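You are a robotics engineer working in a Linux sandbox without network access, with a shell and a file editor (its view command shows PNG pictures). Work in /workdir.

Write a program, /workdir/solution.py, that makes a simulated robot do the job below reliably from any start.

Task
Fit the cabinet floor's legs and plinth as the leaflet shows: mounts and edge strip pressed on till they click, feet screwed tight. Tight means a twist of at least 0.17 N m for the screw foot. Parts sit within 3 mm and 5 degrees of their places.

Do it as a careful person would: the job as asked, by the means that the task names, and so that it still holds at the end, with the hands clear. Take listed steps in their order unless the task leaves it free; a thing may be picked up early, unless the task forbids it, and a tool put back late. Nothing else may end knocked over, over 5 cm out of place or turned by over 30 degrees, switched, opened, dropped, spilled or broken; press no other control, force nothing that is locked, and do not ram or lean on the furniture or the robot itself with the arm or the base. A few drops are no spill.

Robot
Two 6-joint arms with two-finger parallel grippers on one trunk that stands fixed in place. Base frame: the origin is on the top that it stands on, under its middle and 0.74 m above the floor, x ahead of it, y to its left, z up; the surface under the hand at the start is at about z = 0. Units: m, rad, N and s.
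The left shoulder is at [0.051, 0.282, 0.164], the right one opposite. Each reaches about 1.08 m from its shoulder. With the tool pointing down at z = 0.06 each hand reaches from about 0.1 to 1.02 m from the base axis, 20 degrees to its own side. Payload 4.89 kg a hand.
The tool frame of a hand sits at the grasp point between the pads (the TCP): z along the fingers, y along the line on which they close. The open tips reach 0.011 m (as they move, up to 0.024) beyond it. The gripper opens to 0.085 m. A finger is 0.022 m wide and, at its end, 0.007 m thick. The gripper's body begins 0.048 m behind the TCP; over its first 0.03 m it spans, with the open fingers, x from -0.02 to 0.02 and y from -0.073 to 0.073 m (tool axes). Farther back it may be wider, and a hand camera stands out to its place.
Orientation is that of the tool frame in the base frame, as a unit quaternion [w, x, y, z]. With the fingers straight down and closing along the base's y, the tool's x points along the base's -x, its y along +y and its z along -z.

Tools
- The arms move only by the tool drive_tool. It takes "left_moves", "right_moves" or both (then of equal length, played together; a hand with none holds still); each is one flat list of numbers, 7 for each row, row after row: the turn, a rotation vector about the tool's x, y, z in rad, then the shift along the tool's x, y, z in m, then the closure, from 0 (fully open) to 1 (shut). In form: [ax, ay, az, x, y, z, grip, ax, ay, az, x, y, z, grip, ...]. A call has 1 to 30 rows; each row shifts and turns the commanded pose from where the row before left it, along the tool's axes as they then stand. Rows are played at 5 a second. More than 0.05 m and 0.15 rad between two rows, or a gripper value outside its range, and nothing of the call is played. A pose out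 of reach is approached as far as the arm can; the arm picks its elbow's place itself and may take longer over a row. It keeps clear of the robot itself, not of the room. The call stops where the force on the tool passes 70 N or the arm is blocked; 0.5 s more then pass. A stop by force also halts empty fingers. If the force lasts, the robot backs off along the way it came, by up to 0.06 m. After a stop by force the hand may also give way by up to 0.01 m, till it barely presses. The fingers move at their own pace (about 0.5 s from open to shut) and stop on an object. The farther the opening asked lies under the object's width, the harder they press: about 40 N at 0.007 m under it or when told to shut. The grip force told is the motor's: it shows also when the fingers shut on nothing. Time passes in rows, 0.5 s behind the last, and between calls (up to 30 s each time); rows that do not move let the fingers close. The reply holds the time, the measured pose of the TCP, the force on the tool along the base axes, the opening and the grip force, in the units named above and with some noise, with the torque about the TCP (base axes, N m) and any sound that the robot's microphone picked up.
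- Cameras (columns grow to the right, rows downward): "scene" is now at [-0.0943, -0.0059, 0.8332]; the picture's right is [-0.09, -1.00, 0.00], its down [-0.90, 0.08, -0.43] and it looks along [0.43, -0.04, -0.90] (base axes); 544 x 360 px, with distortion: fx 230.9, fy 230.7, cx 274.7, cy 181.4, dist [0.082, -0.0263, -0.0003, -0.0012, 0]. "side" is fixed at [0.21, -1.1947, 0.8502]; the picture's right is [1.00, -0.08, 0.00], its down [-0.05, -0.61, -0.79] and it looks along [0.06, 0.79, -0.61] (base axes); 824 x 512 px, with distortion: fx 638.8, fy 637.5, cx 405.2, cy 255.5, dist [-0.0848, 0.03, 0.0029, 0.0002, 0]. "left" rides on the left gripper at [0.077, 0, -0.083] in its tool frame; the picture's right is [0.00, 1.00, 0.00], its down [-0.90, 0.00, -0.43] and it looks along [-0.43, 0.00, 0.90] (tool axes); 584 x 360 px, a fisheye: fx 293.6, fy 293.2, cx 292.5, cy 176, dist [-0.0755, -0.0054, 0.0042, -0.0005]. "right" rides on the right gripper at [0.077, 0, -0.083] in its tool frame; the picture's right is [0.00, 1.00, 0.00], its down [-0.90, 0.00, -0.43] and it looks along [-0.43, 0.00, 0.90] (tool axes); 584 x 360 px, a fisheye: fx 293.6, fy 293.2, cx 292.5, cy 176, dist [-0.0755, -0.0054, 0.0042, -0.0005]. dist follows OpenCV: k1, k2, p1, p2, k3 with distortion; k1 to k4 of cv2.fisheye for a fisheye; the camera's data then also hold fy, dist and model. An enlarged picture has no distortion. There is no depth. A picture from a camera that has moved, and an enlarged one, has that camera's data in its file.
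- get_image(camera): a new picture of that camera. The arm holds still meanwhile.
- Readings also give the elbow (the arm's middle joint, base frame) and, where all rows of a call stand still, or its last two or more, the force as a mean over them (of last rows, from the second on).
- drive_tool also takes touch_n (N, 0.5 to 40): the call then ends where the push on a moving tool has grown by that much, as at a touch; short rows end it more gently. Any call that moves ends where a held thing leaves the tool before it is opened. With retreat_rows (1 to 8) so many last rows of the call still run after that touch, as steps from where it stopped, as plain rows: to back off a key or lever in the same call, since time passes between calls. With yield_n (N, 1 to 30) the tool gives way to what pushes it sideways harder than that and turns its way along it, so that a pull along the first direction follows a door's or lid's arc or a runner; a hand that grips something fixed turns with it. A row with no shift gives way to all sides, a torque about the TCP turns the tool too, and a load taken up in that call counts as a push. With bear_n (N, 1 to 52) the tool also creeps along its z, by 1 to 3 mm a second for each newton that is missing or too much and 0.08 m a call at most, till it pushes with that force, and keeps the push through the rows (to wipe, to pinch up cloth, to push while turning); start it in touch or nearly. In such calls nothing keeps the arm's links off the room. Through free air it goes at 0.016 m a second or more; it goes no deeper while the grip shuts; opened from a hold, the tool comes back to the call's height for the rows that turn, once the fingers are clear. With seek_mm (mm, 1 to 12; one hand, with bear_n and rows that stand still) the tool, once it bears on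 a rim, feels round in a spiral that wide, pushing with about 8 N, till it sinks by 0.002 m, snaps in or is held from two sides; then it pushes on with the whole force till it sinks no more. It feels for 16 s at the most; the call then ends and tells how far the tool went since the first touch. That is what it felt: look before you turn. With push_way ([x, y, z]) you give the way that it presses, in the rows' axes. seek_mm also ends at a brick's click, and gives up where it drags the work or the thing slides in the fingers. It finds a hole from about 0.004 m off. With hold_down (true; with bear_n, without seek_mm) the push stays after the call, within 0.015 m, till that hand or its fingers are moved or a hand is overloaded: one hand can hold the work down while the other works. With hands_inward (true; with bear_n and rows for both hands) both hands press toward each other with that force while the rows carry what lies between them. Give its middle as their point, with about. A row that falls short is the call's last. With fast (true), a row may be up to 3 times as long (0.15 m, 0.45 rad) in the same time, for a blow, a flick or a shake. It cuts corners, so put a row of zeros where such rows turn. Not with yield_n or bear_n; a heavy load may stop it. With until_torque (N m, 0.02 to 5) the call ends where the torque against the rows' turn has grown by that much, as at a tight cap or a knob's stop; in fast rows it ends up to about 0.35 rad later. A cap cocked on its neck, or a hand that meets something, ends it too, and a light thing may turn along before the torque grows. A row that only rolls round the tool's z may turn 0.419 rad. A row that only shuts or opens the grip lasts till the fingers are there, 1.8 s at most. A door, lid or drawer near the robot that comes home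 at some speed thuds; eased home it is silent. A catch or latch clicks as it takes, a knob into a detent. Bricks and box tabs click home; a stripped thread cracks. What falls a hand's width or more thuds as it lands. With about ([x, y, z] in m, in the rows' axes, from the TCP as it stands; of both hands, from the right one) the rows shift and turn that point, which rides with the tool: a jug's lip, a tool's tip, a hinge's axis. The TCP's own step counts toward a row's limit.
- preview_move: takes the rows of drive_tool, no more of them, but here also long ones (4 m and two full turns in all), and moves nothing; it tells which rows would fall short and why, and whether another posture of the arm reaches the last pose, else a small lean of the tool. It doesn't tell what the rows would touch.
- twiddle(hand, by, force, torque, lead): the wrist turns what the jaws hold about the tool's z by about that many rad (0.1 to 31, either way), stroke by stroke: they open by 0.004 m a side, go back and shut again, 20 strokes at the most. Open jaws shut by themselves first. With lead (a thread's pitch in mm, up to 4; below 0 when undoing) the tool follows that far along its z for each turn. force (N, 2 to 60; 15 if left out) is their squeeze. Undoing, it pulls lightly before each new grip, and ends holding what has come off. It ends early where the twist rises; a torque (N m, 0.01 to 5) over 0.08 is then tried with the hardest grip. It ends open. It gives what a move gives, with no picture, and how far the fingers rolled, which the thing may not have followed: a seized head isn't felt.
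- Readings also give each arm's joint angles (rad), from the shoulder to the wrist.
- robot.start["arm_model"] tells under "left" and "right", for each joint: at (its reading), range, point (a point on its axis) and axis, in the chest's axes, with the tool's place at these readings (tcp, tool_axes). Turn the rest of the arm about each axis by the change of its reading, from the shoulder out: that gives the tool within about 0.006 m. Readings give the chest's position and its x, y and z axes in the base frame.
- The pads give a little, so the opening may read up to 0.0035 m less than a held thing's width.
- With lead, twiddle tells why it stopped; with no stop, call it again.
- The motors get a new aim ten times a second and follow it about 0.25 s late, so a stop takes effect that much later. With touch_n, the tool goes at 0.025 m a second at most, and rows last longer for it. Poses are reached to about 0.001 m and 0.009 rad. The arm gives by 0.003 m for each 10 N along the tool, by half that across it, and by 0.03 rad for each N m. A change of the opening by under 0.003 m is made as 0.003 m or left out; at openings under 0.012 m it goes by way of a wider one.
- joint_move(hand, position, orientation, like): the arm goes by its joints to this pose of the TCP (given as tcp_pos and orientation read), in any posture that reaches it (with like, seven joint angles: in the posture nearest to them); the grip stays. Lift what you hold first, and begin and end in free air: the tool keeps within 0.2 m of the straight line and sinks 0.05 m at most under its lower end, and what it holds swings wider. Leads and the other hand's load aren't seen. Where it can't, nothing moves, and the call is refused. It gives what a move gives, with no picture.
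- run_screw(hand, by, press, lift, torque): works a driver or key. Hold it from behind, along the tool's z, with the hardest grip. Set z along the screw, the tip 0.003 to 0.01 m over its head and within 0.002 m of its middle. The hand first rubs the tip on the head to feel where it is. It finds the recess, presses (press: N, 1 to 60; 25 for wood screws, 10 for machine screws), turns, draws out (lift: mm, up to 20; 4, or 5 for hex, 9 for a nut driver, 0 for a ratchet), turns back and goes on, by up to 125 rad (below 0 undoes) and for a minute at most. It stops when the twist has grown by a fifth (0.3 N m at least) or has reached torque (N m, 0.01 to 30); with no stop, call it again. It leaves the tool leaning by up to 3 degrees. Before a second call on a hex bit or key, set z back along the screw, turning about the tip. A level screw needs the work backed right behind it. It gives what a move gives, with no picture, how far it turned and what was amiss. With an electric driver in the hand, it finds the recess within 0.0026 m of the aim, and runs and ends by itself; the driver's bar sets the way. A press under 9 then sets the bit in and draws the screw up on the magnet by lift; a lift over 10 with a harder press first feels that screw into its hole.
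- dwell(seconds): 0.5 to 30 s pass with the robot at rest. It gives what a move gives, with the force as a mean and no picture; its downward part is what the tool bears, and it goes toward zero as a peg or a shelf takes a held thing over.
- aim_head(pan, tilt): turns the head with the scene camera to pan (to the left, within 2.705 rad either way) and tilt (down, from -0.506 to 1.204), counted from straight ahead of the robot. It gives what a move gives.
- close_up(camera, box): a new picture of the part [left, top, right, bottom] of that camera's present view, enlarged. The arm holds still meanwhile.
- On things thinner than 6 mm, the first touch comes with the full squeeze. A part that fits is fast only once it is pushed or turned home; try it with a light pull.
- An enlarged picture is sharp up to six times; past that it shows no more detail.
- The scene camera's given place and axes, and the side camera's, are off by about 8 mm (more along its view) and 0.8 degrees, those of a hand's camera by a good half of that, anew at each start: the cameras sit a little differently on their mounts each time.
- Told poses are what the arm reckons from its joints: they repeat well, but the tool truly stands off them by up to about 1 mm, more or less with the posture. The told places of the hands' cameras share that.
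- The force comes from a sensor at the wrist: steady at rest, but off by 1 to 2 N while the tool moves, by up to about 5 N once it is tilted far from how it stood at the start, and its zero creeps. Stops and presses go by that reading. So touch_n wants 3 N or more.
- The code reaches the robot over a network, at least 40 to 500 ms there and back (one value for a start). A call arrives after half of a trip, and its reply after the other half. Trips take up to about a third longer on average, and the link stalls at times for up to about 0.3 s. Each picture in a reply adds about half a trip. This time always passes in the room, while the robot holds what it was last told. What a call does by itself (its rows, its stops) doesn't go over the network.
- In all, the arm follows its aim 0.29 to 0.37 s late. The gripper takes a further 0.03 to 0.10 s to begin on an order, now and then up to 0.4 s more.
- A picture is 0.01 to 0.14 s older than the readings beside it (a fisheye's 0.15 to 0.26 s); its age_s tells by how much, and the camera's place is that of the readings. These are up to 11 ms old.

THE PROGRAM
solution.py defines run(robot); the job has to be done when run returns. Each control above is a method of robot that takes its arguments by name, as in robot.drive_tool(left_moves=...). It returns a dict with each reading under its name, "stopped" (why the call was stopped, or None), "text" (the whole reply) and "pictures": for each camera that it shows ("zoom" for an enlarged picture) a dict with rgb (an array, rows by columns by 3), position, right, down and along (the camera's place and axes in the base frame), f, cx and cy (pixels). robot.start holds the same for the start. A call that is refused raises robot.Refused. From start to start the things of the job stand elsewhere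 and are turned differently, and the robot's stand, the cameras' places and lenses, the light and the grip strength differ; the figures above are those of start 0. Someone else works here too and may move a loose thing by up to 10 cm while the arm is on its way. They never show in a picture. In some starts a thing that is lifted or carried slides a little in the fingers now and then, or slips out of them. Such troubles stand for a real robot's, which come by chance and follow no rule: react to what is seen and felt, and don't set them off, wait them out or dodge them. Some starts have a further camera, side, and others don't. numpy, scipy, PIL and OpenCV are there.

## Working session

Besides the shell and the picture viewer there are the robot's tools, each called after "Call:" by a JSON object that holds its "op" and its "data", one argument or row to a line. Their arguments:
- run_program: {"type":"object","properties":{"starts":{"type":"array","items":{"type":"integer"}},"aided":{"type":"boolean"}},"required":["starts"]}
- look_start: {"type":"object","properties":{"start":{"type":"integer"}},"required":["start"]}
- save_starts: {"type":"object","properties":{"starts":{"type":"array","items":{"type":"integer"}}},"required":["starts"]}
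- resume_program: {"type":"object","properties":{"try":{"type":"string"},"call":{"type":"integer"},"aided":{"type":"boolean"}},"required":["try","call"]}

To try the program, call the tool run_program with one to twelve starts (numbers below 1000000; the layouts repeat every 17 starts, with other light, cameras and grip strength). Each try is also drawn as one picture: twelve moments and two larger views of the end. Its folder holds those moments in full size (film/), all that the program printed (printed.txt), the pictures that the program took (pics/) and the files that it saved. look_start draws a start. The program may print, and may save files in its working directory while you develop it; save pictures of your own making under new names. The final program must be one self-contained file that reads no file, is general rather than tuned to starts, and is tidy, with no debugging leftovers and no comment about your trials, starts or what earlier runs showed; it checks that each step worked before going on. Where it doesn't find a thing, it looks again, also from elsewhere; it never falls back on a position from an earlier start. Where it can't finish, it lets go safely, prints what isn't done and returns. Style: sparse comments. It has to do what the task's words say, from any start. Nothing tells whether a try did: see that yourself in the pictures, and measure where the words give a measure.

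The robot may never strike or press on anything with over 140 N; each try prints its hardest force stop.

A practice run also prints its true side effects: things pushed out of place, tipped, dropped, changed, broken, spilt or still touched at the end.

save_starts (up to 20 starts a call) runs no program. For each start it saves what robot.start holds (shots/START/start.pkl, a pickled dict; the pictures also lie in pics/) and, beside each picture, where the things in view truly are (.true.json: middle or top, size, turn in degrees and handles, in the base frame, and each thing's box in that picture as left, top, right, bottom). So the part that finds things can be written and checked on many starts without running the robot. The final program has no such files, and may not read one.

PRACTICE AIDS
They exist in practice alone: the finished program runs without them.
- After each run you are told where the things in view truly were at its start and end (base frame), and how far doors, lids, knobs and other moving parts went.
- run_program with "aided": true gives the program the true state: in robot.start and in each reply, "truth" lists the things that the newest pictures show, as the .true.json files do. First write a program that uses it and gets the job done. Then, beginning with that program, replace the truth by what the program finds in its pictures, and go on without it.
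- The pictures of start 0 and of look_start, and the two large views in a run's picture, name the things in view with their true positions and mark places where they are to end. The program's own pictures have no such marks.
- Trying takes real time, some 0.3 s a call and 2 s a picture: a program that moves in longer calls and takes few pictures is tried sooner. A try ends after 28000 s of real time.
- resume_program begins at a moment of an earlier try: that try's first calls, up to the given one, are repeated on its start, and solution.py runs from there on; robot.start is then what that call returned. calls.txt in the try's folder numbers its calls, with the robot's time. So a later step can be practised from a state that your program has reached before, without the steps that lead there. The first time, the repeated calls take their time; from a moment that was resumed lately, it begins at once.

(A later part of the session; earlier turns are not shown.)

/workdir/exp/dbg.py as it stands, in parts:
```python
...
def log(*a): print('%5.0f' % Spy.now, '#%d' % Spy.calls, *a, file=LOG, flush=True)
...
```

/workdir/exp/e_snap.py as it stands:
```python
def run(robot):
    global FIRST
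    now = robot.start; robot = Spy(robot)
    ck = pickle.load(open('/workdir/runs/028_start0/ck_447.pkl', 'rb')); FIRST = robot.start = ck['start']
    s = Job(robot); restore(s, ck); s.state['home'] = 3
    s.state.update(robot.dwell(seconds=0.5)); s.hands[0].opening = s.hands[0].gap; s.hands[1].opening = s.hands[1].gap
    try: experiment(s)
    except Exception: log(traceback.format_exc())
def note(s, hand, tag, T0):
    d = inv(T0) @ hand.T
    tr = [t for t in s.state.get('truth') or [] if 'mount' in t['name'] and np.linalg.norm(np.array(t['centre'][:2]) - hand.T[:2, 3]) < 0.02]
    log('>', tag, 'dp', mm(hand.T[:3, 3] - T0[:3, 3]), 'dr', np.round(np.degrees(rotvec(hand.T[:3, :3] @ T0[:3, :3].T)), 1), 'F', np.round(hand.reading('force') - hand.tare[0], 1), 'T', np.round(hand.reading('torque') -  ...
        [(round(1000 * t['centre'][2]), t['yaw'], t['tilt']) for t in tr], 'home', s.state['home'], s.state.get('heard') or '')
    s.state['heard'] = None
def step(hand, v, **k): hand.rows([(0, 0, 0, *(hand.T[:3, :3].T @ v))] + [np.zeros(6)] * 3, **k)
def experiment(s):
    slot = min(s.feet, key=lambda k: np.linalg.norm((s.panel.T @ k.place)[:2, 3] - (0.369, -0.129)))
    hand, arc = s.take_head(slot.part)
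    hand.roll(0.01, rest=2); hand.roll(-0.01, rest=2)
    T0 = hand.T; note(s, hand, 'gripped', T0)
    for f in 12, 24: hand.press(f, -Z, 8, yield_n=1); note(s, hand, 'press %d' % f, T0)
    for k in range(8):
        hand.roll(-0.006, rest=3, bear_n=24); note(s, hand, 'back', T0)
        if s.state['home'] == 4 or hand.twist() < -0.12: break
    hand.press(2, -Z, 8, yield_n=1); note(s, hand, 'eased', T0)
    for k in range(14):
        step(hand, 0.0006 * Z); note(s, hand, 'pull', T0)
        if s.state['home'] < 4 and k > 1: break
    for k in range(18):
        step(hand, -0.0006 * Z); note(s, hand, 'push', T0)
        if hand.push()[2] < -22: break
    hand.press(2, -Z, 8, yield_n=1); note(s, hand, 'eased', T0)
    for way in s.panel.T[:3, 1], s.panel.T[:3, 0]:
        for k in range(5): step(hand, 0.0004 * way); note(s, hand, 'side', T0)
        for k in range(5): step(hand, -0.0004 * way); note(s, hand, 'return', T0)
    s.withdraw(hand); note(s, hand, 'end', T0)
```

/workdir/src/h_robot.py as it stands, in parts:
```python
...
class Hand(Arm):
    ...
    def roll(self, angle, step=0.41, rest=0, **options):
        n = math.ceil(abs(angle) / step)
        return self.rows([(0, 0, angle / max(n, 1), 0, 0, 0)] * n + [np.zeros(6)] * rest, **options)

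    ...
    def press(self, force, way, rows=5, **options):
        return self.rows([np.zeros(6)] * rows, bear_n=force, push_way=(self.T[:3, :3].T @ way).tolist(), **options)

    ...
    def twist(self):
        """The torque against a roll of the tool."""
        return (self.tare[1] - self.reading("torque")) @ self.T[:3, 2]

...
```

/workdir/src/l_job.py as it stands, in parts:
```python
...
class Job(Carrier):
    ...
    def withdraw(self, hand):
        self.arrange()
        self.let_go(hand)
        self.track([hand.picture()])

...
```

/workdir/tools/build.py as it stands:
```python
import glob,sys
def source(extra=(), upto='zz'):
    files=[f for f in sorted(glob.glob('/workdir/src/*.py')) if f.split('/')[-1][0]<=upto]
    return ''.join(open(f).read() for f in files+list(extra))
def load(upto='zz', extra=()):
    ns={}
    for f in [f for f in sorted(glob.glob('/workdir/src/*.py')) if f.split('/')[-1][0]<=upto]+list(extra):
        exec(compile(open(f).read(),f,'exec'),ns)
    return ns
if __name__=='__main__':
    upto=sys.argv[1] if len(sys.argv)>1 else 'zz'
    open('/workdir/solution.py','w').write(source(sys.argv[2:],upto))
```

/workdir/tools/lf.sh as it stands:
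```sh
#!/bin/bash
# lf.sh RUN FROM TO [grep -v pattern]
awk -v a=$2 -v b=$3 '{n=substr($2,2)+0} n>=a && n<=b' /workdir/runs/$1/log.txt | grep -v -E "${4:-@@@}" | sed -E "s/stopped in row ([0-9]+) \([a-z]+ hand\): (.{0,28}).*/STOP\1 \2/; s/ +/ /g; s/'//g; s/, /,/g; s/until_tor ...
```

```bash
cd /workdir; grep -E " > |Trace|Error" runs/029_start0/log.txt | sed -E "s/ +/ /g; s/^ [0-9]+ #[0-9]+ > //; s/\[ /[/g" | cut -c1-140
```

```text
gripped dp (0.0,0.0,0.0) dr [0. 0. 0.] F [0.5 -0.4 0.9] T [0.04 0.07 0.03] [(42, 171.0, 0)] home 3 pop
press 12 dp (-0.4,-0.2,-0.3) dr [0.1 -0.3 -0. ] F [0. -0.5 13. ] T [-0.08 0.15 0. ] [(42, 171.0, 0)] home 3 
press 24 dp (-0.6,-0.2,-1.6) dr [-0. -0.3 -0. ] F [0.8 -0.1 25.8] T [-0.1 0.1 0. ] [(41, 171.0, 0)] home 3 
back dp (-0.6,-0.2,-1.6) dr [-0. -0.3 0.1] F [0.5 -0.5 25.9] T [-0.01 0.06 -0.19] [(41, 171.0, 0)] home 3 
eased dp (-1.0,-0.1,-1.6) dr [0.1 -0.2 0.4] F [-0.1 0.5 3.3] T [0.03 0.08 0. ] [(41, 171.0, 0)] home 3 
pull dp (-1.0,-0.1,-1.6) dr [0.1 -0.2 0.4] F [0.3 0.6 3.5] T [0.01 0.11 -0.01] [(41, 171.0, 0)] home 3 
pull dp (-1.0,-0.1,-1.6) dr [0.1 -0.2 0.4] F [0.7 -0.2 1.1] T [0.02 0.08 -0.01] [(41, 171.0, 0)] home 3 
pull dp (-1.0,-0.1,-1.6) dr [0.1 -0.2 0.4] F [0.4 0.1 0.6] T [-0.01 0.05 -0.02] [(41, 171.0, 0)] home 3 
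push dp (-1.0,-0.1,-1.6) dr [0.1 -0.2 0.4] F [0.6 0. 1. ] T [0.01 0.08 0. ] [(41, 171.0, 0)] home 3 
push dp (-1.0,-0.1,-1.6) dr [0.1 -0.2 0.4] F [0.4 0.2 3.4] T [0.06 0.11 -0.01] [(41, 171.0, 0)] home 3 
push dp (-0.9,-0.1,-1.6) dr [0.1 -0.2 0.4] F [0.4 0.4 3.3] T [0.02 0.11 -0.01] [(41, 171.0, 0)] home 3 
push dp (-0.9,-0.1,-1.6) dr [0.1 -0.2 0.4] F [0. 0.9 5.6] T [0.05 0.12 -0.01] [(41, 171.0, 0)] home 3 
push dp (-0.9,-0.1,-1.6) dr [0.1 -0.2 0.4] F [-0.5 1.5 8. ] T [0.05 0.12 0. ] [(41, 171.0, 0)] home 3 
push dp (-0.9,-0.1,-1.6) dr [0.1 -0.2 0.4] F [-0.4 1.5 7.5] T [0.05 0.13 0. ] [(41, 171.0, 0)] home 3 
push dp (-0.9,-0.1,-1.6) dr [0.1 -0.2 0.4] F [-0.7 2.3 10. ] T [0.02 0.17 0.01] [(41, 171.0, 0)] home 3 
push dp (-0.9,-0.1,-1.6) dr [0.1 -0.2 0.4] F [-1.1 2.4 9.8] T [0. 0.1 0.01] [(41, 171.0, 0)] home 3 
push dp (-0.9,-0.2,-1.6) dr [0.1 -0.2 0.4] F [-1.6 2.5 12. ] T [0.07 0.13 0.01] [(41, 171.0, 0)] home 3 
push dp (-0.9,-0.2,-1.6) dr [0.1 -0.2 0.4] F [-1.5 3.5 14.7] T [0.04 0.2 0.01] [(41, 171.0, 0)] home 3 
push dp (-0.8,-0.2,-1.6) dr [-0. -0.3 0.4] F [-2.2 3.3 14.3] T [0.05 0.09 0.01] [(41, 171.0, 0)] home 3 
push dp (-0.8,-0.2,-1.6) dr [-0. -0.3 0.4] F [-2.3 3.6 16.5] T [0.09 0.16 0.02] [(41, 171.0, 0)] home 3 
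push dp (-0.8,-0.2,-1.6) dr [-0. -0.3 0.4] F [-2.6 3.9 16.8] T [0.06 0.11 0.01] [(41, 171.0, 0)] home 3 
push dp (-0.8,-0.3,-1.6) dr [-0. -0.3 0.4] F [-3.1 4.6 19. ] T [0.04 0.13 0.02] [(41, 171.0, 0)] home 3 
push dp (-0.7,-0.3,-1.7) dr [-0. -0.3 0.4] F [-2.5 4.4 19.4] T [0.06 0.19 0.01] [(41, 171.0, 0)] home 3 
push dp (-0.7,-0.3,-1.7) dr [-0.1 -0.4 0.4] F [-3.1 1.8 20.4] T [0.07 0.18 0.01] [(41, 171.0, 0)] home 3 
push dp (-0.8,-0.3,-1.7) dr [-0.2 -0.3 0.4] F [-0.8 1.8 22.8] T [0.03 0.17 0.01] [(41, 171.0, 0)] home 3 
eased dp (-1.0,-0.1,-1.6) dr [-0.1 -0.4 0.4] F [0.2 0.7 3.3] T [-0.02 0.07 -0.01] [(41, 171.0, 0)] home 3 
side dp (-1.0,-0.1,-1.6) dr [-0.1 -0.4 0.4] F [0.4 0.7 3.1] T [-0.02 0.09 -0.01] [(41, 171.0, 0)] home 3 
side dp (-0.9,0.3,-1.6) dr [-0.3 -0.3 0.4] F [0.4 -2.4 2.7] T [-0.01 0.1 0. ] [(41, 171.0, 0)] home 3 
side dp (-0.9,0.3,-1.6) dr [-0.3 -0.3 0.5] F [0.5 -1.9 3.2] T [-0.07 0.13 0. ] [(41, 171.0, 0)] home 3 
side dp (-0.7,0.8,-1.7) dr [-0.4 -0.2 0.5] F [0.2 -2.6 3.3] T [-0.13 0.09 0.01] [(41, 171.0, 0)] home 3 
side dp (-0.6,0.9,-1.7) dr [-0.4 -0.3 0.5] F [0.4 -2.7 3.1] T [-0.16 0.14 0.02] [(41, 172.0, 1)] home 3 
return dp (-0.6,1.0,-1.6) dr [-0.4 -0.2 0.5] F [0.5 -2.6 2.7] T [-0.13 0.16 0.03] [(41, 172.0, 1)] home 3 
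return dp (-0.6,1.0,-1.6) dr [-0.4 -0.2 0.5] F [0.4 -2.4 3. ] T [-0.14 0.16 0.03] [(41, 172.0, 1)] home 3 
return dp (-0.7,0.7,-1.7) dr [-0.1 -0.2 0.5] F [0.4 -1. 2.9] T [-0.1 0.16 0.03] [(41, 172.0, 0)] home 3 
return dp (-0.7,0.6,-1.7) dr [-0.1 -0.2 0.5] F [0.3 -1.3 3.2] T [-0.04 0.16 0.02] [(41, 172.0, 0)] home 3 
return dp (-0.7,0.5,-1.8) dr [-0.1 -0.2 0.5] F [0.2 -0.8 3.2] T [-0.01 0.12 0.01] [(41, 172.0, 0)] home 3 
side dp (-0.7,0.5,-1.8) dr [-0.1 -0.2 0.5] F [0.3 -0.9 3.3] T [-0.01 0.12 0.01] [(41, 172.0, 0)] home 3 
side dp (-0.7,0.4,-1.8) dr [-0.1 -0.2 0.5] F [0. -1.2 3.2] T [0.03 0.08 0.01] [(41, 172.0, 0)] home 3 
side dp (-0.2,0.3,-1.8) dr [-0.1 -0.2 0.5] F [-0.9 -0.4 3.4] T [-0.01 0.17 0.02] [(41, 172.0, 0)] home 3 
side dp (-0.1,0.1,-1.6) dr [-0.1 -0.2 0.5] F [-0.6 -0.6 3.4] T [0.01 0.2 0.02] [(41, 172.0, 0)] home 3 
side dp (0.0,0.0,-1.6) dr [-0.1 -0.2 0.5] F [-2.1 -0.2 4.1] T [0.01 0.15 0.02] [(41, 172.0, 0)] home 3 
return dp (0.1,-0.1,-1.6) dr [-0.1 -0.2 0.5] F [-1.8 0. 4.3] T [-0.03 0.18 0.01] [(41, 172.0, 0)] home 3 
return dp (-0.1,-0.1,-1.7) dr [-0. -0.3 0.5] F [0. -0.4 3.2] T [0. 0.15 0.01] [(41, 172.0, 0)] home 3 
return dp (-0.1,-0.1,-1.7) dr [-0. -0.3 0.5] F [0.1 -0.1 3.2] T [-0.03 0.17 0.01] [(41, 172.0, 0)] home 3 
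return dp (-0.3,-0.1,-1.7) dr [-0.1 -0.4 0.4] F [0.8 -0.5 3.1] T [0.02 0.13 -0.02] [(41, 171.0, 0)] home 3 
return dp (-0.6,0.1,-1.9) dr [0. -0.4 0.4] F [2.2 -0.2 2.7] T [-0.06 0.08 -0.02] [(41, 171.0, 0)] home 3 
end dp (-1.3,0.1,67.2) dr [0. -0.4 0.4] F [0.4 0.2 -0.1] T [-0.05 0.06 -0.03] [(41, 171.0, 0)] home 3 
```

```bash
cd /workdir && python - <<'E'
s=open('exp/e_snap.py').read()
s=s[:s.index('    T0 = hand.T; note')]+'''    T0 = hand.T; note(s, hand, 'gripped', T0)
    home = lambda: s.state['home'] == 4
    for f in 12, 24: hand.press(f, -Z, 8, yield_n=1); note(s, hand, 'press %d' % f, T0)
    hand.press(8, -Z, 8, yield_n=1)
    for k in range(10):
        hand.roll(-0.008, rest=3); note(s, hand, 'back', T0)
        if home() or hand.twist() < -0.13: break
    if not home():
        hand.press(24, -Z, 8, yield_n=1); note(s, hand, 'press', T0)
    for way in X, -X, Y, -Y:
        if home(): break
        hand.press(20, -Z, 8, yield_n=1)
        for k in range(2): step(hand, 0.001 * way); note(s, hand, 'side', T0)
        step(hand, -0.002 * way); note(s, hand, 'return', T0)
    for f in 36, 50:
        if not home(): hand.press(f, -Z, 8, yield_n=1); note(s, hand, 'press %d' % f, T0)
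    hand.press(2, -Z, 8, yield_n=1); note(s, hand, 'eased', T0)
    for k in range(4): step(hand, 0.001 * Z); note(s, hand, 'pull', T0)
    for f in 6, 12, 24: hand.press(f, -Z, 8, yield_n=1); note(s, hand, 'press %d' % f, T0)
    hand.press(2, -Z, 8, yield_n=1); note(s, hand, 'eased', T0)
    s.withdraw(hand); note(s, hand, 'end', T0)
'''
open('exp/e_snap.py','w').write(s)
E
python tools/build.py zz exp/dbg.py exp/e_snap.py; grep -c -E "#[0-9]+ +HEARD" runs/028_*/log.txt
```

```text
runs/028_start0/log.txt:0
runs/028_start1/log.txt:0
runs/028_start10/log.txt:0
runs/028_start11/log.txt:0
runs/028_start2/log.txt:0
runs/028_start4/log.txt:0
runs/028_start6/log.txt:0
runs/028_start9/log.txt:0
```

Call:
{"op": "resume_program", "data": {
  "try": "028_start0",
  "call": 393,
  "aided": true
}}

```text
start 0: the program ran to its end; ended at 1024 s after 47 calls; force stops 0; side effects: none; picture: runs/030_start0/film.png
truly, at the start (base frame, m): cabinet floor panel middle [0.275, -0.049, 0.012], turned -8.0 degrees; plinth clip middle [0.429, 0.306, 0.015], turned -164.0 degrees; plinth clip middle [0.437, -0.383, 0.015], turned -164.0 degrees; plinth board middle [0.34, 0.16, 0.047], turned 0.0 degrees; leg mount middle [0.503, 0.247, 0.02], turned -124.0 degrees; screw foot middle [0.469, 0.4, 0.028], turned 24.0 degrees; leg mount middle [0.172, -0.38, 0.02], turned -93.0 degrees; screw foot middle [0.369, -0.521, 0.028], turned 119.0 degrees; leg mount middle [0.226, 0.416, 0.02], turned -164.0 degrees; screw foot middle [0.329, 0.388, 0.028], turned 80.0 degrees; leg mount middle [0.399, -0.238, 0.032], turned 7.0 degrees; screw foot middle [0.223, -0.479, 0.028], turned 49.0 degrees; plinth edge strip middle [0.272, -0.261, 0.008], turned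 -170.0 degrees; leaflet middle [0.638, -0.111, 0.133], turned -95.0 degrees; taped screw carton middle [0.71, -0.6, 0.03], turned -98.0 degrees
truly, at the end (base frame, m): cabinet floor panel middle [0.272, -0.063, 0.012], turned -8.0 degrees; plinth clip middle [0.367, -0.144, 0.041], turned -8.0 degrees; plinth clip middle [0.16, -0.114, 0.041], turned -8.0 degrees; plinth board middle [0.34, 0.16, 0.047], turned 0.0 degrees; leg mount middle [0.383, -0.026, 0.041], turned 171.0 degrees; screw foot middle [0.369, -0.129, 0.083], turned -40.0 degrees; leg mount middle [0.161, -0.1, 0.041], turned 172.0 degrees; screw foot middle [0.383, -0.026, 0.083], turned -166.0 degrees; leg mount middle [0.175, 0.003, 0.041], turned 171.0 degrees; screw foot middle [0.175, 0.003, 0.083], turned 74.0 degrees; leg mount middle [0.369, -0.129, 0.041], turned 173.0 degrees; screw foot middle [0.223, -0.479, 0.028], turned 49.0 degrees; plinth edge strip middle [0.272, -0.261, 0.007], turned -170.0 degrees; leaflet middle [0.638, -0.111, 0.133], turned -95.0 degrees
```

```bash
cd /workdir; cat > tools/lx.sh <<'E'
#!/bin/bash
f=$(ls -d /workdir/runs/* | tail -1); grep -E " > |Trace|Error" $f/log.txt | sed -E "s/ +/ /g; s/^ [0-9]+ #[0-9]+ > //; s/\[ /[/g; s/\. / /g; s/\.\]/]/g; s/, /,/g" | cut -c1-150
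E
chmod +x tools/lx.sh; tools/lx.sh
```

```text
gripped dp (0.0,0.0,0.0) dr [0 0 0] F [0.4 -0.1 3.4] T [-0.01 0.12 0.03] [(42,171.0,0)] home 3 pop
press 12 dp (0.1,-0.2,-0.2) dr [0.1 0.1 -0 ] F [1 0.6 13.4] T [-0.05 -0.02 0.01] [(42,171.0,0)] home 3 
press 24 dp (0.0,0.3,-1.3) dr [0.1 0.1 -0 ] F [0.9 1.2 24.4] T [0.02 0.07 0.02] [(41,171.0,0)] home 3 
back dp (0.0,0.2,-1.2) dr [0.1 0.1 0.4] F [-1.7 0.9 10.1] T [0.04 0.04 -0.07] [(41,171.0,0)] home 3 
back dp (-0.1,0.2,-1.2) dr [0 0 0.7] F [1.2 1.2 9.7] T [0.03 0.09 -0.09] [(41,172.0,0)] home 3 
back dp (0.0,0.1,-1.2) dr [0 0 1.1] F [-1.5 1.2 10.3] T [0.06 0.11 -0.07] [(41,172.0,0)] home 3 
back dp (0.0,0.3,-1.2) dr [0 0 2] F [-1.7 2 9.6] T [-0.02 0.07 -0.09] [(41,173.0,0)] home 3 
back dp (-0.1,0.1,-1.2) dr [0.2 0 2.3] F [1.4 1.4 9.7] T [-0.19 0.13 -0.16] [(41,173.0,0)] home 3 
press dp (-0.1,0.3,-1.3) dr [-0.1 0.1 2.3] F [0.4 1.9 24.6] T [-0.11 -0.03 -0.02] [(41,173.0,0)] home 3 
side dp (0.0,0.3,-1.3) dr [-0 0.2 2.3] F [-1.7 2.3 23 ] T [-0.08 0.02 -0.01] [(41,173.0,0)] home 3 
side dp (0.0,0.3,-1.3) dr [-0 0.2 2.1] F [-4.4 -0.3 22.7] T [-0.17 0.03 0 ] [(41,173.0,0)] home 3 
return dp (0.0,0.3,-1.3) dr [-0 0.2 2.3] F [-1.8 2.1 22.7] T [-0.17 -0.01 -0.02] [(41,173.0,0)] home 3 
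side dp (-0.1,0.3,-1.4) dr [0 0 2.3] F [1.8 0.8 20.3] T [-0.1 0.01 -0.02] [(41,173.0,0)] home 3 
side dp (-0.1,0.3,-1.4) dr [0 0 2.3] F [4.6 0.6 22 ] T [-0.05 0.07 -0.03] [(41,173.0,0)] home 3 
return dp (-0.1,0.3,-1.4) dr [-0.1 0.1 2.3] F [1.4 -2 21.6] T [-0.07 0.02 -0.02] [(41,173.0,0)] home 3 
side dp (-0.1,0.3,-1.4) dr [-0 0.2 2.3] F [1.5 -2.2 19.6] T [-0.14 -0.01 -0.02] [(41,173.0,0)] home 3 
side dp (-0.1,0.6,-1.3) dr [-0.2 0 2.1] F [1.5 -4.9 18.9] T [-0.17 0.03 -0.03] [(41,173.0,0)] home 3 
return dp (0.0,0.3,-1.4) dr [0.1 0.1 2.1] F [-1.2 0.7 19.7] T [-0.18 0 -0.02] [(41,173.0,0)] home 3 
side dp (-0.1,0.2,-1.4) dr [0.1 0.1 2.1] F [-1.7 5.2 22.8] T [-0.11 -0.02 -0.03] [(41,173.0,0)] home 3 
side dp (-0.1,0.2,-1.4) dr [0.2 0.1 2.1] F [-1.5 4.8 22.8] T [-0.07 -0.02 -0.04] [(41,173.0,0)] home 3 
return dp (-0.1,0.3,-1.4) dr [0.1 0.1 2.1] F [1.3 1.4 21.5] T [-0.08 0.01 -0.04] [(41,173.0,0)] home 3 
press 36 dp (0.2,-0.1,-7.5) dr [-0.1 -0 2.3] F [-0.3 0.5 32.5] T [-0.08 0.11 -0.01] [(41,173.0,0)] home 3 
press 50 dp (0.1,0.0,-35.2) dr [-0.5 -0.5 2.3] F [-2.8 4 43.8] T [-0.2 0.05 0.02] [(41,173.0,0)] home 3 
eased dp (-0.4,0.4,-35.0) dr [-0.1 -0.4 2.1] F [-0.2 0.9 3.5] T [-0.04 0.18 -0.02] [(41,173.0,0)] home 3 
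pull dp (-0.6,0.3,-35.0) dr [-0.1 -0.6 2.1] F [0.6 0 0.2] T [-0.04 0.08 0 ] [(41,173.0,0)] home 3 
pull dp (-0.6,0.4,-33.9) dr [-0.1 -0.6 2.1] F [0.5 -0.4 1 ] T [0.05 0.09 -0.02] [(42,173.0,0)] home 3 
pull dp (-0.5,0.5,-33.1) dr [-0.1 -0.6 2.1] F [0 -0.2 -0.2] T [0.02 -0.01 -0.02] [(43,173.0,0)] home 3 
pull dp (-0.6,0.4,-32.3) dr [-0.1 -0.6 2.1] F [1 0 -0.1] T [-0.01 0.13 -0.02] [(43,173.0,0)] home 3 
press 6 dp (0.0,0.3,-33.6) dr [0.1 -0.3 2.1] F [0.1 0.7 6.9] T [-0.02 0.1 -0.01] [(42,173.0,0)] home 3 
press 12 dp (-0.1,0.4,-33.7) dr [0 -0.4 2.1] F [0.7 0.1 12.6] T [-0.08 0.11 -0.01] [(42,173.0,0)] home 3 
press 24 dp (-0.4,0.2,-35.0) dr [-0.2 -0.5 2.1] F [1 -0.8 23.2] T [0.01 0.17 0 ] [(41,173.0,0)] home 4 snap
eased dp (-0.3,0.1,-34.9) dr [-0 -0.5 2.1] F [0.7 0.6 2.9] T [0 0.13 -0.01] [(41,173.0,0)] home 4 
end dp (-0.4,0.9,33.3) dr [-0 -0.5 2.1] F [0.8 0.6 -1 ] T [-0.1 0.1 -0.04] [(41,173.0,0)] home 4 
```

```bash
cd /workdir
W=150 tools/lf.sh 028_start10 546 686 "follow_panel|look|watch"
```

```text
 1015 #546 track_plinth 0.91 err (0.0,-0.3,-1.4) yaw 0.4 tilt 1.0/1 off (-0.4,-0.7,0.2) lean 0.7 
 1015 #546 true_up True fl(348,-161,12 t0) cl(395,-46,41 t1) cl(433,-253,41 t1) bo(438,-145,69 t1) mo(380,-49,41 t0) mo(418,-255,41 t0) mo(316,-274,41
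 1015 #546 next_move right strip (356.8,-374.4,7.1) cost 2.4 w19 lean 0,1 FINAL to (438.4,-145.1,94.6) 
 1018 #548 inspect err (0.2,-0.5,-0.7) yaw 0.3 tilt 0.1/0 
 1018 #548 take False gap 33.7 
 1018 #548 next_move right strip (357.2,-374.5,7.3) cost 2.5 w19 lean 0,1 FINAL to (438.4,-145.1,94.6) 
 1024 #550 inspect err (0.3,-0.3,-0.5) yaw 0.3 tilt 0.2/0 
 1030 #552 r {touch_n: 6} 13 p (417.6,-380.4,27.9) F [0.6,-0.4,-0.4] T [0.07,0.07,0.04] gap 0.0337 
 1033 #554 take True gap 18.5 
 1039 #557 r {touch_n: 6} 8 p (450.2,-206.6,159.7) F [0.6,-0.3,0.0] T [0.01,0.08,0.01] gap 0.0185 
 1040 #560 check_hold 0.76 err (0.2,-0.7,-0.1) yaw 0.2 tilt 1.4/1 hold (-60.0,0.1,28.0) 
 1042 #563 check_hold 0.94 err (0.1,-1.6,-0.1) yaw 0.2 tilt 1.0/1 hold (-59.8,0.0,28.1) 
 1044 #566 check_hold 0.76 err (-0.5,2.3,-7.1) yaw 0.2 tilt 0.7/1 hold (-63.0,0.0,34.8) 
 1046 #569 check_hold 0.76 err (0.1,-0.6,-7.3) yaw 0.2 tilt 0.5/1 hold (-60.8,0.1,34.9) 
 1049 #571 r {touch_n: 5} 4 p (450.2,-206.1,138.2) F [0.6,-1.1,-1.2] T [0.12,0.11,0.0] gap 0.0185 
 1049 #571 lower (8.7) 
 1051 #572 r {bear_n: 10,yield_n: 2} 5 p (450.5,-205.9,124.1) F [-0.6,-1.0,8.7] T [-0.01,0.21,0.05] gap 0.0185 
 1053 #573 r {bear_n: 2,yield_n: 2} 8 p (450.2,-205.8,124.4) F [1.0,-0.1,0.6] T [-0.06,0.16,0.03] gap 0.0185 
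 1053 #573 click_in False h (-4.9) 
 1061 #578 track_plinth 0.96 err (-0.2,-0.5,-0.2) yaw 0.2 tilt 1.5/1 off (-1.2,0.0,-0.2) lean 1.5 
 1069 #582 r {touch_n: 6} 8 p (451.7,-206.8,165.1) F [1.2,-0.6,-0.9] T [0.06,0.16,0.03] gap 0.0185 
 1072 #585 check_hold 0.65 err (2.3,-10.5,-6.8) yaw 0.2 tilt 1.9/2 hold (-50.3,0.2,34.9) 
 1075 #588 check_hold 0.82 err (2.8,-14.9,-9.6) yaw 0.2 tilt 2.0/2 hold (-46.0,0.3,37.5) 
 1077 #591 check_hold 0.76 err (2.7,-11.5,-8.0) yaw -0.3 tilt 1.2/2 hold (-49.4,0.2,35.8) 
 1079 #594 check_hold 0.77 err (2.9,-11.9,-8.1) yaw -0.3 tilt 1.6/2 hold (-48.6,-0.0,35.6) 
 1082 #596 r {touch_n: 5} 4 p (448.9,-195.3,139.2) F [1.1,0.0,0.1] T [-0.06,0.15,0.01] gap 0.0185 
 1082 #596 lower (8.9) 
 1084 #597 r {bear_n: 10,yield_n: 2} 5 p (449.8,-194.5,131.2) F [1.8,-0.1,4.8] T [-0.32,0.01,0.02] gap 0.0185 
 1086 #598 r {bear_n: 32,yield_n: 2} 8 p (452.5,-194.1,129.0) F [3.3,1.4,30.2] T [-0.03,0.15,0.03] gap 0.0188 
 1088 #599 r {bear_n: 42,yield_n: 2} 8 p (454.4,-194.0,120.2) F [3.6,0.7,35.9] T [0.03,0.24,0.06] gap 0.0188 
 1090 #600 r {bear_n: 2,yield_n: 2} 8 p (452.1,-194.2,121.1) F [0.5,-0.1,2.5] T [0.07,0.04,0.02] gap 0.0185 
 1092 #601 click_in False h (-9.0) 
 1100 #606 track_plinth 0.97 err (0.3,-0.7,-0.2) yaw 0.2 tilt 7.1/7 off (-0.9,1.1,-0.8) lean 7.0 
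 1108 #610 r {touch_n: 6} 8 p (458.3,-192.5,165.6) F [0.8,-0.4,0.3] T [0.01,0.08,0.01] gap 0.0185 
 1111 #613 check_hold 0.51 err (1.1,-10.8,-10.8) yaw -0.5 tilt 7.6/9 hold (-51.1,-0.1,30.5) 
 1114 #616 check_hold 0.65 err (1.7,-18.3,-13.5) yaw 0.2 tilt 6.9/8 hold (-43.7,-0.5,32.5) 
 1116 #619 check_hold 0.57 err (1.8,-16.9,-11.5) yaw 0.3 tilt 7.2/8 hold (-44.9,-0.1,29.8) 
 1118 #622 check_hold 0.66 err (-1.0,-7.2,-13.7) yaw 0.3 tilt 6.6/8 hold (-54.9,-0.5,32.6) 
 1122 #624 r {touch_n: 5} 4 p (458.1,-198.1,135.4) F [1.1,-0.9,-0.5] T [0.13,0.13,0.02] gap 0.0185 
 1122 #624 lower (9.0) 
 1124 #625 r {bear_n: 10,yield_n: 2} 5 p (459.6,-197.6,122.0) F [0.7,1.5,9.2] T [-0.38,-0.02,0.08] gap 0.0185 
 1126 #626 r {bear_n: 2,yield_n: 2} 8 p (458.5,-197.4,123.1) F [0.7,0.1,1.3] T [-0.25,0.0,0.07] gap 0.0185 
 1126 #626 click_in False h (-3.5) 
 1138 #632 track_plinth 0.96 err (0.1,-0.1,-0.3) yaw 0.3 tilt 7.2/7 off (-1.4,1.5,-1.0) lean 7.2 
 1138 #632 seat SETBACK a strip did not go in
 1150 #636 check_hold 0.89 err (-6.1,3.0,-5.5) yaw -0.4 tilt 0.6/1 hold (-54.5,0.2,24.8) 
 1154 #638 r {touch_n: 4} 13 p (353.4,387.2,24.9) F [0.2,-1.1,-0.2] T [0.18,0.04,0.03] gap 0.0185 STOP13 the force on the tool change
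 1158 #641 inspect err (-1.3,0.0,-0.8) yaw -0.2 tilt 0.1/0 
 1158 #641 next_move right strip (405.7,356.0,7.2) cost 1.7 w19 lean 0,7 FINAL to (443.4,-145.5,93.5) 
 1159 #643 inspect err (-1.1,-0.1,-1.0) yaw -0.2 tilt 0.1/0 
 1165 #646 r {touch_n: 6} 13 p (407.1,356.1,27.8) F [1.0,-0.6,-1.1] T [0.08,0.17,0.0] gap 0.0333 
 1169 #648 take True gap 18.5 
 1175 #651 r {touch_n: 6} 7 p (448.9,-145.3,159.7) F [0.6,-0.6,-0.7] T [0.09,0.07,0.03] gap 0.0185 
 1178 #654 check_hold 0.87 err (-0.1,-0.1,0.2) yaw 0.2 tilt 7.3/7 hold (0.7,0.3,27.9) 
 1180 #657 check_hold 0.92 err (-0.3,0.1,-0.2) yaw 0.2 tilt 7.3/7 hold (0.4,0.2,27.7) 
 1184 #659 r {touch_n: 5} 4 p (447.6,-145.0,129.9) F [0.4,-0.5,-0.5] T [0.09,0.02,-0.09] gap 0.0185 
 1184 #659 lower (9.0) 
 1185 #660 r {bear_n: 10,yield_n: 2} 5 p (448.3,-144.9,121.5) F [-0.7,-1.4,10.3] T [0.0,0.38,-0.17] gap 0.0185 
 1188 #661 r {bear_n: 32,yield_n: 2} 8 p (449.7,-144.3,119.7) F [0.2,1.5,30.6] T [-0.04,0.33,-0.22] gap 0.0188 HEARD snap 
 1190 #662 r {bear_n: 2,yield_n: 2} 8 p (447.1,-145.0,120.3) F [0.4,-0.4,3.0] T [0.13,0.11,-0.24] gap 0.0188 
 1192 #663 click_in True h (-0.5) 
 1192 #665 check_hold 0.91 err (-0.3,0.2,-0.3) yaw -0.5 tilt 6.4/7 hold (0.7,0.0,27.4) 
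 1212 #677 straighten F [-1.3 1.6 4.5] h (-0.2,-1.4,66.7) 
 1215 #680 fill ======== strip True home 5 [10.2s]
 1221 #684 track_plinth 0.96 err (0.1,-0.1,-2.0) yaw 0.4 tilt 0.7/1 off (-0.5,-1.4,-0.2) lean 0.6 
 1221 #684 true_up True fl(348,-161,12 t0) cl(395,-46,41 t1) cl(433,-253,41 t1) bo(438,-145,69 t1) mo(380,-49,41 t0) mo(418,-255,41 t0) mo(316,-274,41
 1227 #686 finish home 5 
 1227 #686 cpu 61.800403537
```

```bash
cd /workdir && grep -E "watch" runs/028_start{10,11,2,6,9,0,1,4}/log.txt | sed -E "s/ +/ /g; s/runs.028_//; s/.log.txt//" | awk '{k=$1; a[k]=a[k]" | "$3" "$5" "$6} END{for(k in a) print k, substr(a[k], length(a[k])-130)}'; W=150 tools/lf.sh 028_start11 541 633 "follow_panel|look"; cat tools/mont.py | head -20
```

```text
start9: | #415 from (-208.5,-64.8,-93.2) | #537 from (-107.4,-222.8,-309.3) | #662 from (-47.1,-298.8,-95.2) | #821 from (22.4,306.7,-71.5)
start10:  #558 from (160.0,250.0,-108.3) | #583 from (162.9,248.5,-112.0) | #611 from (30.2,-264.1,-170.0) | #652 from (-140.2,257.8,-117.9)
start11:  #565 from (29.3,242.6,-201.3) | #591 from (115.0,255.7,-146.3) | #618 from (101.8,259.4,-150.9) | #651 from (-116.1,-257.1,-142.8)
start0: ) | #350 from (111.1,193.3,-80.9) | #458 from (98.9,-210.7,-47.5) | #587 from (-50.6,-297.7,-98.8) | #660 from (-51.0,-298.3,-92.4)
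start1:  #353 from (-193.5,-111.0,-77.3) | #441 from (75.6,300.0,-68.2) | #563 from (228.9,-166.0,-142.6) | #646 from (-229.9,161.8,-147.2)
start2: 5.1) | #577 from (26.0,311.2,-47.4) | #610 from (13.4,-311.6,-50.9) | #631 from (10.7,-311.7,-49.5) | #656 from (16.0,-313.1,-44.1)
start4: 364 from (124.2,186.0,-78.4) | #415 from (-281.5,-140.1,-241.4) | #466 from (-127.4,-257.3,-133.6) | #555 from (-33.7,-307.6,-65.1)
start6: | #402 from (151.8,-181.1,22.1) | #468 from (-338.3,117.4,-170.0) | #518 from (-8.4,-240.7,-205.8) | #575 from (102.7,268.2,-131.6)
 1084 #541 true_up False fl(294,13,12 t0) cl(200,-69,42 t6) cl(408,-37,42 t6) bo(308,-80,67 t7) mo(183,48,41 t0) mo(198,-55,41 t0) mo(406,-23,41 t0) m
 1084 #541 next_move left strip (224.6,-149.9,7.8) cost 4.6 w19 lean 0,0 detour to (500.0,180.0,0.0) 
 1090 #544 inspect err (-0.3,0.3,-0.2) yaw -0.1 tilt 0.0/0 
 1096 #546 l {touch_n: 6} 13 p (135.0,-154.9,28.5) F [-0.4,0.4,-1.2] T [-0.06,-0.06,-0.02] gap 0.0336 
 1099 #548 take True gap 18.8 
 1103 #550 check_hold 0.92 err (-0.5,-1.1,-3.0) yaw -0.1 tilt 1.5/1 hold (-89.6,-0.3,30.0) 
 1108 #552 l {touch_n: 4} 12 p (500.0,90.2,29.9) F [-0.3,0.2,-2.1] T [-0.08,-0.05,-0.02] gap 0.0184 STOP12 the force on the tool change
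 1111 #555 inspect err (0.3,-1.1,-0.6) yaw -0.3 tilt 0.0/0 
 1111 #555 next_move left strip (500.3,179.9,7.4) cost 1.6 w19 lean 0,6 FINAL to (308.0,-83.0,94.0) 
 1113 #557 inspect err (0.3,-0.9,-0.8) yaw -0.3 tilt 0.2/0 
 1118 #559 l {touch_n: 6} 13 p (500.2,179.7,28.1) F [-0.3,0.0,-1.3] T [-0.01,-0.05,-0.01] gap 0.0328 
 1121 #561 take True gap 18.4 
 1127 #564 l {touch_n: 6} 8 p (308.2,-86.1,159.6) F [-0.2,0.2,-1.9] T [-0.01,-0.03,0.0] gap 0.0184 
 1130 #565 watch from (29.3,242.6,-201.3) in tool 
 1130 #567 check_hold 0.67 err (6.3,1.4,-1.0) yaw -0.2 tilt 6.6/7 hold (-7.4,0.1,29.4) 
 1133 #570 check_hold 0.76 err (13.3,2.5,-3.9) yaw -0.2 tilt 6.7/7 hold (-14.4,0.2,31.8) 
 1135 #573 check_hold 0.72 err (13.2,1.9,-0.8) yaw -0.2 tilt 6.6/7 hold (-14.4,0.0,29.4) 
 1137 #576 check_hold 0.71 err (13.2,1.8,-1.0) yaw 0.3 tilt 6.2/6 hold (-14.4,0.0,29.3) 
 1140 #578 l {touch_n: 5} 4 p (295.7,-89.2,132.6) F [-0.2,-0.2,0.1] T [0.08,-0.24,-0.01] gap 0.0184 
 1140 #578 lower (10.4) 
 1142 #579 l {bear_n: 10,yield_n: 2} 5 p (295.3,-89.4,126.8) F [-1.5,-1.0,8.9] T [0.12,-0.21,-0.02] gap 0.0184 
 1144 #580 l {bear_n: 32,yield_n: 2} 8 p (296.2,-90.2,115.7) F [-0.9,-1.2,24.7] T [0.24,0.02,-0.01] gap 0.0184 
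 1147 #581 l {bear_n: 2,yield_n: 2} 8 p (295.3,-88.6,115.2) F [0.3,-0.2,-0.8] T [0.04,-0.03,0.01] gap 0.0184 
 1147 #581 click_in False h (-7.3) 
 1155 #586 track_plinth 0.95 err (0.3,-0.3,-0.8) yaw -0.2 tilt 7.1/7 off (-1.0,0.8,0.1) lean 6.8 
 1162 #590 l {touch_n: 6} 7 p (295.0,-90.1,160.1) F [-0.1,0.1,-2.2] T [-0.02,-0.03,-0.01] gap 0.0184 
 1168 #591 watch from (115.0,255.7,-146.3) in tool 
 1168 #593 check_hold 0.36 err (13.8,3.8,-13.6) yaw 0.7 tilt 7.2/8 hold (-14.4,0.0,29.3) 
 1171 #596 check_hold 0.47 err (12.1,4.0,-20.3) yaw -0.6 tilt 7.2/8 hold (-12.5,0.1,36.3) 
 1173 #599 check_hold 0.42 err (9.0,4.6,-27.6) yaw -1.3 tilt 6.8/8 hold (-9.0,0.1,44.7) 
 1175 #602 check_hold 0.40 err (7.7,4.9,-28.7) yaw -1.3 tilt 7.3/8 hold (-9.0,0.1,44.7) 
 1179 #604 l {touch_n: 5} 4 p (300.4,-90.4,147.2) F [-0.4,0.0,-1.8] T [0.0,-0.05,-0.01] gap 0.0184 
 1179 #604 lower (8.7) 
 1181 #605 l {bear_n: 10,yield_n: 2} 5 p (300.5,-90.1,125.4) F [0.0,0.3,-1.9] T [-0.03,0.0,-0.01] gap 0.0184 
 1183 #606 l {bear_n: 2,yield_n: 2} 8 p (300.8,-90.3,121.3) F [-0.8,-0.9,1.4] T [0.06,0.0,-0.01] gap 0.0184 
 1185 #607 click_in False h (-17.0) 
 1197 #613 track_plinth 0.95 err (0.6,-0.2,-0.9) yaw -0.1 tilt 6.9/7 off (-0.6,0.8,-0.2) lean 6.7 
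 1204 #617 l {touch_n: 6} 8 p (300.1,-90.9,174.6) F [-0.3,0.0,-2.1] T [0.0,-0.03,-0.01] gap 0.0184 
 1210 #618 watch from (101.8,259.4,-150.9) in tool 
 1210 #620 check_hold 0.27 err (8.3,5.0,-28.3) yaw -1.3 tilt 7.2/7 hold (-9.0,0.1,44.7) 
 1213 #623 check_hold 0.37 err (8.5,4.6,-28.0) yaw -1.3 tilt 6.8/7 hold (-9.0,0.1,44.7) 
 1216 #625 l {touch_n: 5} 4 p (301.2,-89.6,147.0) F [-0.4,-0.5,-1.9] T [0.07,-0.08,-0.03] gap 0.0184 
 1216 #625 lower (8.7) 
 1218 #626 l {bear_n: 10,yield_n: 2} 5 p (300.4,-89.7,125.6) F [-0.1,0.2,-2.1] T [-0.02,-0.02,-0.01] gap 0.0184 
 1220 #627 l {bear_n: 2,yield_n: 2} 8 p (300.7,-90.1,121.5) F [-1.0,-0.3,2.3] T [0.05,-0.06,0.03] gap 0.0184 
 1222 #628 click_in False h (-16.8) 
 1232 #633 track_plinth 0.93 err (0.3,-0.1,-0.9) yaw -0.2 tilt 6.8/7 off (-0.8,0.6,-0.1) lean 6.5 
 1232 #633 seat SETBACK a strip did not go in
import cv2, numpy as np
def mont(ims, path, cols=3, size=(584,360), names=None, rgb=True):
    g=[]
    for i,x in enumerate(ims):
        x=cv2.resize(np.ascontiguousarray(x[:,:,::-1] if rgb else x),size,interpolation=cv2.INTER_CUBIC if size[0]>x.shape[1] else cv2.INTER_AREA)
        if names: cv2.putText(x,str(names[i]),(5,20),0,0.6,(0,255,255),2)
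        g.append(x)
    while len(g)%cols: g.append(np.zeros_like(g[0]))
    cv2.imwrite(path,np.vstack([np.hstack(g[i:i+cols]) for i in range(0,len(g),cols)]))
```

```bash
cd /workdir && grep -n -E "next_move.*(strip|NONE)" runs/028_start2/log.txt | head -3; n=$(grep -E "true_up" runs/028_start2/log.txt | tail -1 | awk '{print substr($2,2)}'); W=170 tools/lf.sh 028_start2 $n 700 "follow_panel|look" | head -64
```

```text
311: 1118 #512 next_move NONE 
315: 1127 #516 next_move left strip (387.8,-71.1,7.5) cost 1.7 w19 lean 0,3 FINAL to (102.8,150.1,92.3) 
382: 1282 #600 next_move left strip (504.6,-237.7,7.4) cost 1.8 w19 lean 0,9 FINAL to (98.0,150.2,92.6) 
 1118 #512 track_plinth 0.96 err (-0.6,0.2,-0.7) yaw -0.1 tilt 3.4/4 off (0.7,-0.2,-0.0) lean 1.9 
 1118 #512 true_up True fl(197,160,12 t1) cl(141,49,40 t2) cl(119,258,39 t6) bo(105,150,66 t4) mo(237,270,41 t1) mo(156,50,39 t1) mo(134,259,39 t1) mo(259,61,42 t1) ed(35
 1118 #512 next_move NONE 
 1127 #516 review err (36.8,-1.1,-0.5) yaw -0.1 tilt 0.1/0 
 1127 #516 next_move left strip (387.8,-71.1,7.5) cost 1.7 w19 lean 0,3 FINAL to (102.8,150.1,92.3) 
 1131 #518 inspect err (36.1,-1.2,-0.6) yaw -0.1 tilt 0.2/0 
 1137 #520 l {touch_n: 6} 13 p (387.0,-71.3,27.7) F [0.5,1.1,-0.5] T [-0.15,0.06,0.04] gap 0.0325 
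 1141 #522 take True gap 18.3 
 1148 #525 l {touch_n: 6} 8 p (100.7,150.0,157.9) F [0.1,0.7,0.0] T [-0.12,0.0,0.02] gap 0.0183 
 1152 #526 watch from (-13.5,305.1,-85.4) in tool 
 1152 #528 check_hold 0.84 err (3.8,-35.5,0.8) yaw 0.0 tilt 3.5/3 hold (0.3,-0.0,26.5) 
 1155 #531 check_hold 0.80 err (4.0,-36.1,0.3) yaw -0.4 tilt 3.3/3 hold (-1.1,-0.2,27.2) 
 1158 #534 check_hold 0.77 err (3.8,-38.2,0.6) yaw 0.1 tilt 2.6/3 hold (-2.4,-0.5,27.2) 
 1162 #536 l {touch_n: 5} 4 p (102.0,152.5,130.7) F [-0.5,0.9,0.5] T [-0.1,0.03,0.06] gap 0.0183 
 1162 #536 lower (9.1) 
 1164 #537 l {bear_n: 10,yield_n: 2} 5 p (102.0,152.7,126.3) F [-1.1,1.8,6.5] T [-0.08,0.02,0.29] gap 0.0183 
 1167 #538 l {bear_n: 32,yield_n: 2} 8 p (98.9,151.8,124.5) F [-4.6,1.6,29.6] T [-0.18,0.02,0.18] gap 0.0189 
 1169 #539 l {bear_n: 42,yield_n: 2} 8 p (95.2,151.6,108.7) F [-4.6,-1.3,28.8] T [-0.11,-0.11,0.07] gap 0.0183 HEARD pop 
 1172 #540 l {bear_n: 2,yield_n: 2} 8 p (94.9,152.7,109.8) F [0.1,1.3,3.0] T [-0.04,-0.07,0.04] gap 0.0183 
 1174 #541 click_in False h (-11.1) 
 1182 #546 track_plinth 0.85 err (0.8,1.4,1.8) yaw -0.2 tilt 7.9/9 off (-1.3,1.4,-0.7) lean 7.0 
 1188 #549 l {touch_n: 6} 8 p (93.2,155.2,154.8) F [1.5,-4.9,0.3] T [0.19,0.08,-0.09] gap 0.0183 
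 1192 #550 watch from (-7.9,312.4,-55.1) in tool 
 1192 #552 check_hold 0.37 err (7.8,-35.8,-23.6) yaw -1.7 tilt 8.7/14 hold (-2.4,-0.5,27.2) 
 1195 #555 check_hold 0.41 err (8.3,-46.3,-26.0) yaw -1.5 tilt 15.3/15 hold (-7.3,0.8,32.1) 
 1198 #558 check_hold 0.45 err (8.5,-37.6,-28.9) yaw -0.7 tilt 9.7/14 hold (-2.5,1.4,34.6) 
 1201 #561 check_hold 0.32 err (1.9,-34.6,-31.7) yaw 3.3 tilt 7.5/17 hold (-2.5,1.4,34.6) 
 1206 #563 l {touch_n: 5} 4 p (95.1,153.9,137.7) F [-0.8,1.7,3.8] T [-0.47,0.01,-0.1] gap 0.0183 
 1206 #563 lower (10.1) 
 1208 #564 l {bear_n: 10,yield_n: 2} 5 p (94.6,154.2,133.1) F [0.4,0.1,3.5] T [-0.4,0.11,-0.02] gap 0.0183 
 1210 #565 l {bear_n: 10,yield_n: 2} 5 p (94.5,154.5,128.3) F [0.0,2.0,4.2] T [-0.52,0.07,-0.04] gap 0.0183 
 1212 #566 l {bear_n: 32,yield_n: 2} 8 p (94.7,153.5,112.1) F [-3.9,3.5,28.3] T [-0.01,-0.03,-0.01] gap 0.0183 
 1215 #567 l {bear_n: 2,yield_n: 2} 8 p (94.4,154.9,113.6) F [0.6,0.2,1.3] T [0.0,0.07,0.04] gap 0.0183 
 1215 #567 click_in False h (-13.7) 
 1225 #572 track_plinth 0.93 err (0.6,0.3,0.9) yaw -0.1 tilt 9.2/9 off (1.1,1.9,-1.3) lean 8.4 
 1234 #576 l {touch_n: 6} 8 p (91.7,150.8,162.5) F [0.2,0.9,0.2] T [-0.15,0.03,0.0] gap 0.0183 
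 1240 #577 watch from (26.0,311.2,-47.4) in tool 
 1240 #579 check_hold 0.26 err (4.2,-36.5,-23.4) yaw 5.0 tilt 9.8/10 hold (-2.5,1.4,34.6) 
 1243 #582 check_hold 0.29 err (3.1,-36.3,-23.9) yaw 5.0 tilt 9.7/10 hold (-2.5,1.4,34.6) 
 1248 #584 l {touch_n: 5} 4 p (92.8,151.2,135.3) F [0.8,0.3,0.8] T [-0.09,0.11,0.04] gap 0.0183 
 1248 #584 lower (9.1) 
 1250 #585 l {bear_n: 10,yield_n: 2} 5 p (93.8,150.9,124.9) F [0.5,0.6,0.7] T [-0.13,0.08,0.02] gap 0.0183 
 1252 #586 l {bear_n: 32,yield_n: 2} 8 p (91.6,149.6,110.6) F [-4.6,2.0,28.4] T [0.01,-0.02,0.02] gap 0.0183 
 1255 #587 l {bear_n: 2,yield_n: 2} 8 p (91.7,152.2,111.9) F [0.6,0.2,1.6] T [-0.08,0.09,0.04] gap 0.0183 
 1255 #587 click_in False h (-13.7) 
 1264 #592 track_plinth 0.91 err (0.4,0.6,1.0) yaw -0.2 tilt 9.3/9 off (0.5,1.8,-1.2) lean 8.3 
 1264 #592 seat SETBACK a strip did not go in
 1272 #595 check_hold 0.42 err (38.2,16.5,-24.4) yaw 1.0 tilt 12.1/0 hold (-2.4,0.6,34.7) 
 1278 #597 l {touch_n: 4} 13 p (497.3,-241.2,27.8) F [0.2,1.0,0.1] T [-0.13,0.02,0.07] gap 0.0183 
 1282 #600 inspect err (37.6,18.3,-0.6) yaw 0.2 tilt 0.1/0 
 1282 #600 next_move left strip (504.6,-237.7,7.4) cost 1.8 w19 lean 0,9 FINAL to (98.0,150.2,92.6) 
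 1284 #602 inspect err (37.7,18.3,-0.8) yaw 0.2 tilt 0.1/0 
 1290 #604 l {touch_n: 6} 13 p (504.4,-237.9,28.1) F [0.5,1.0,1.2] T [-0.12,0.05,0.03] gap 0.0332 
 1293 #606 take True gap 18.9 
 1301 #609 l {touch_n: 6} 8 p (92.9,146.2,156.9) F [0.3,0.8,-0.3] T [-0.08,0.02,0.02] gap 0.0183 
 1305 #610 watch from (13.4,-311.6,-50.9) in tool 
 1305 #612 check_hold 0.76 err (-4.9,40.0,0.6) yaw 0.5 tilt 9.4/10 hold (0.6,-0.1,27.1) 
 1308 #615 check_hold 0.66 err (-4.8,41.8,0.1) yaw -0.5 tilt 9.5/10 hold (-0.1,-0.4,27.4) 
 1313 #617 l {touch_n: 5} 4 p (93.3,149.2,131.0) F [0.1,0.4,1.4] T [-0.01,0.07,0.0] gap 0.0183 STOP4 the force on the tool change
 1313 #617 lower (11.8) 
 1315 #618 l {bear_n: 10,yield_n: 2} 5 p (93.1,148.5,130.3) F [-2.0,1.3,7.7] T [0.14,0.11,-0.02] gap 0.0183 
 1322 #619 l {bear_n: 20,seek_mm: 4} 5 p (90.2,148.8,124.5) F [-0.5,2.1,3.4] T [-0.26,-0.03,-0.04] gap 0.0189 STOP5 it sank and bears again,or 
 1325 #620 l {bear_n: 32,yield_n: 2} 8 p (88.1,147.6,122.3) F [-3.5,-0.7,29.5] T [-0.12,-0.08,-0.04] gap 0.0189 
 1327 #621 l {bear_n: 42,yield_n: 2} 8 p (88.7,147.9,107.8) F [-0.6,0.4,29.1] T [-0.13,-0.2,-0.05] gap 0.0183 
```

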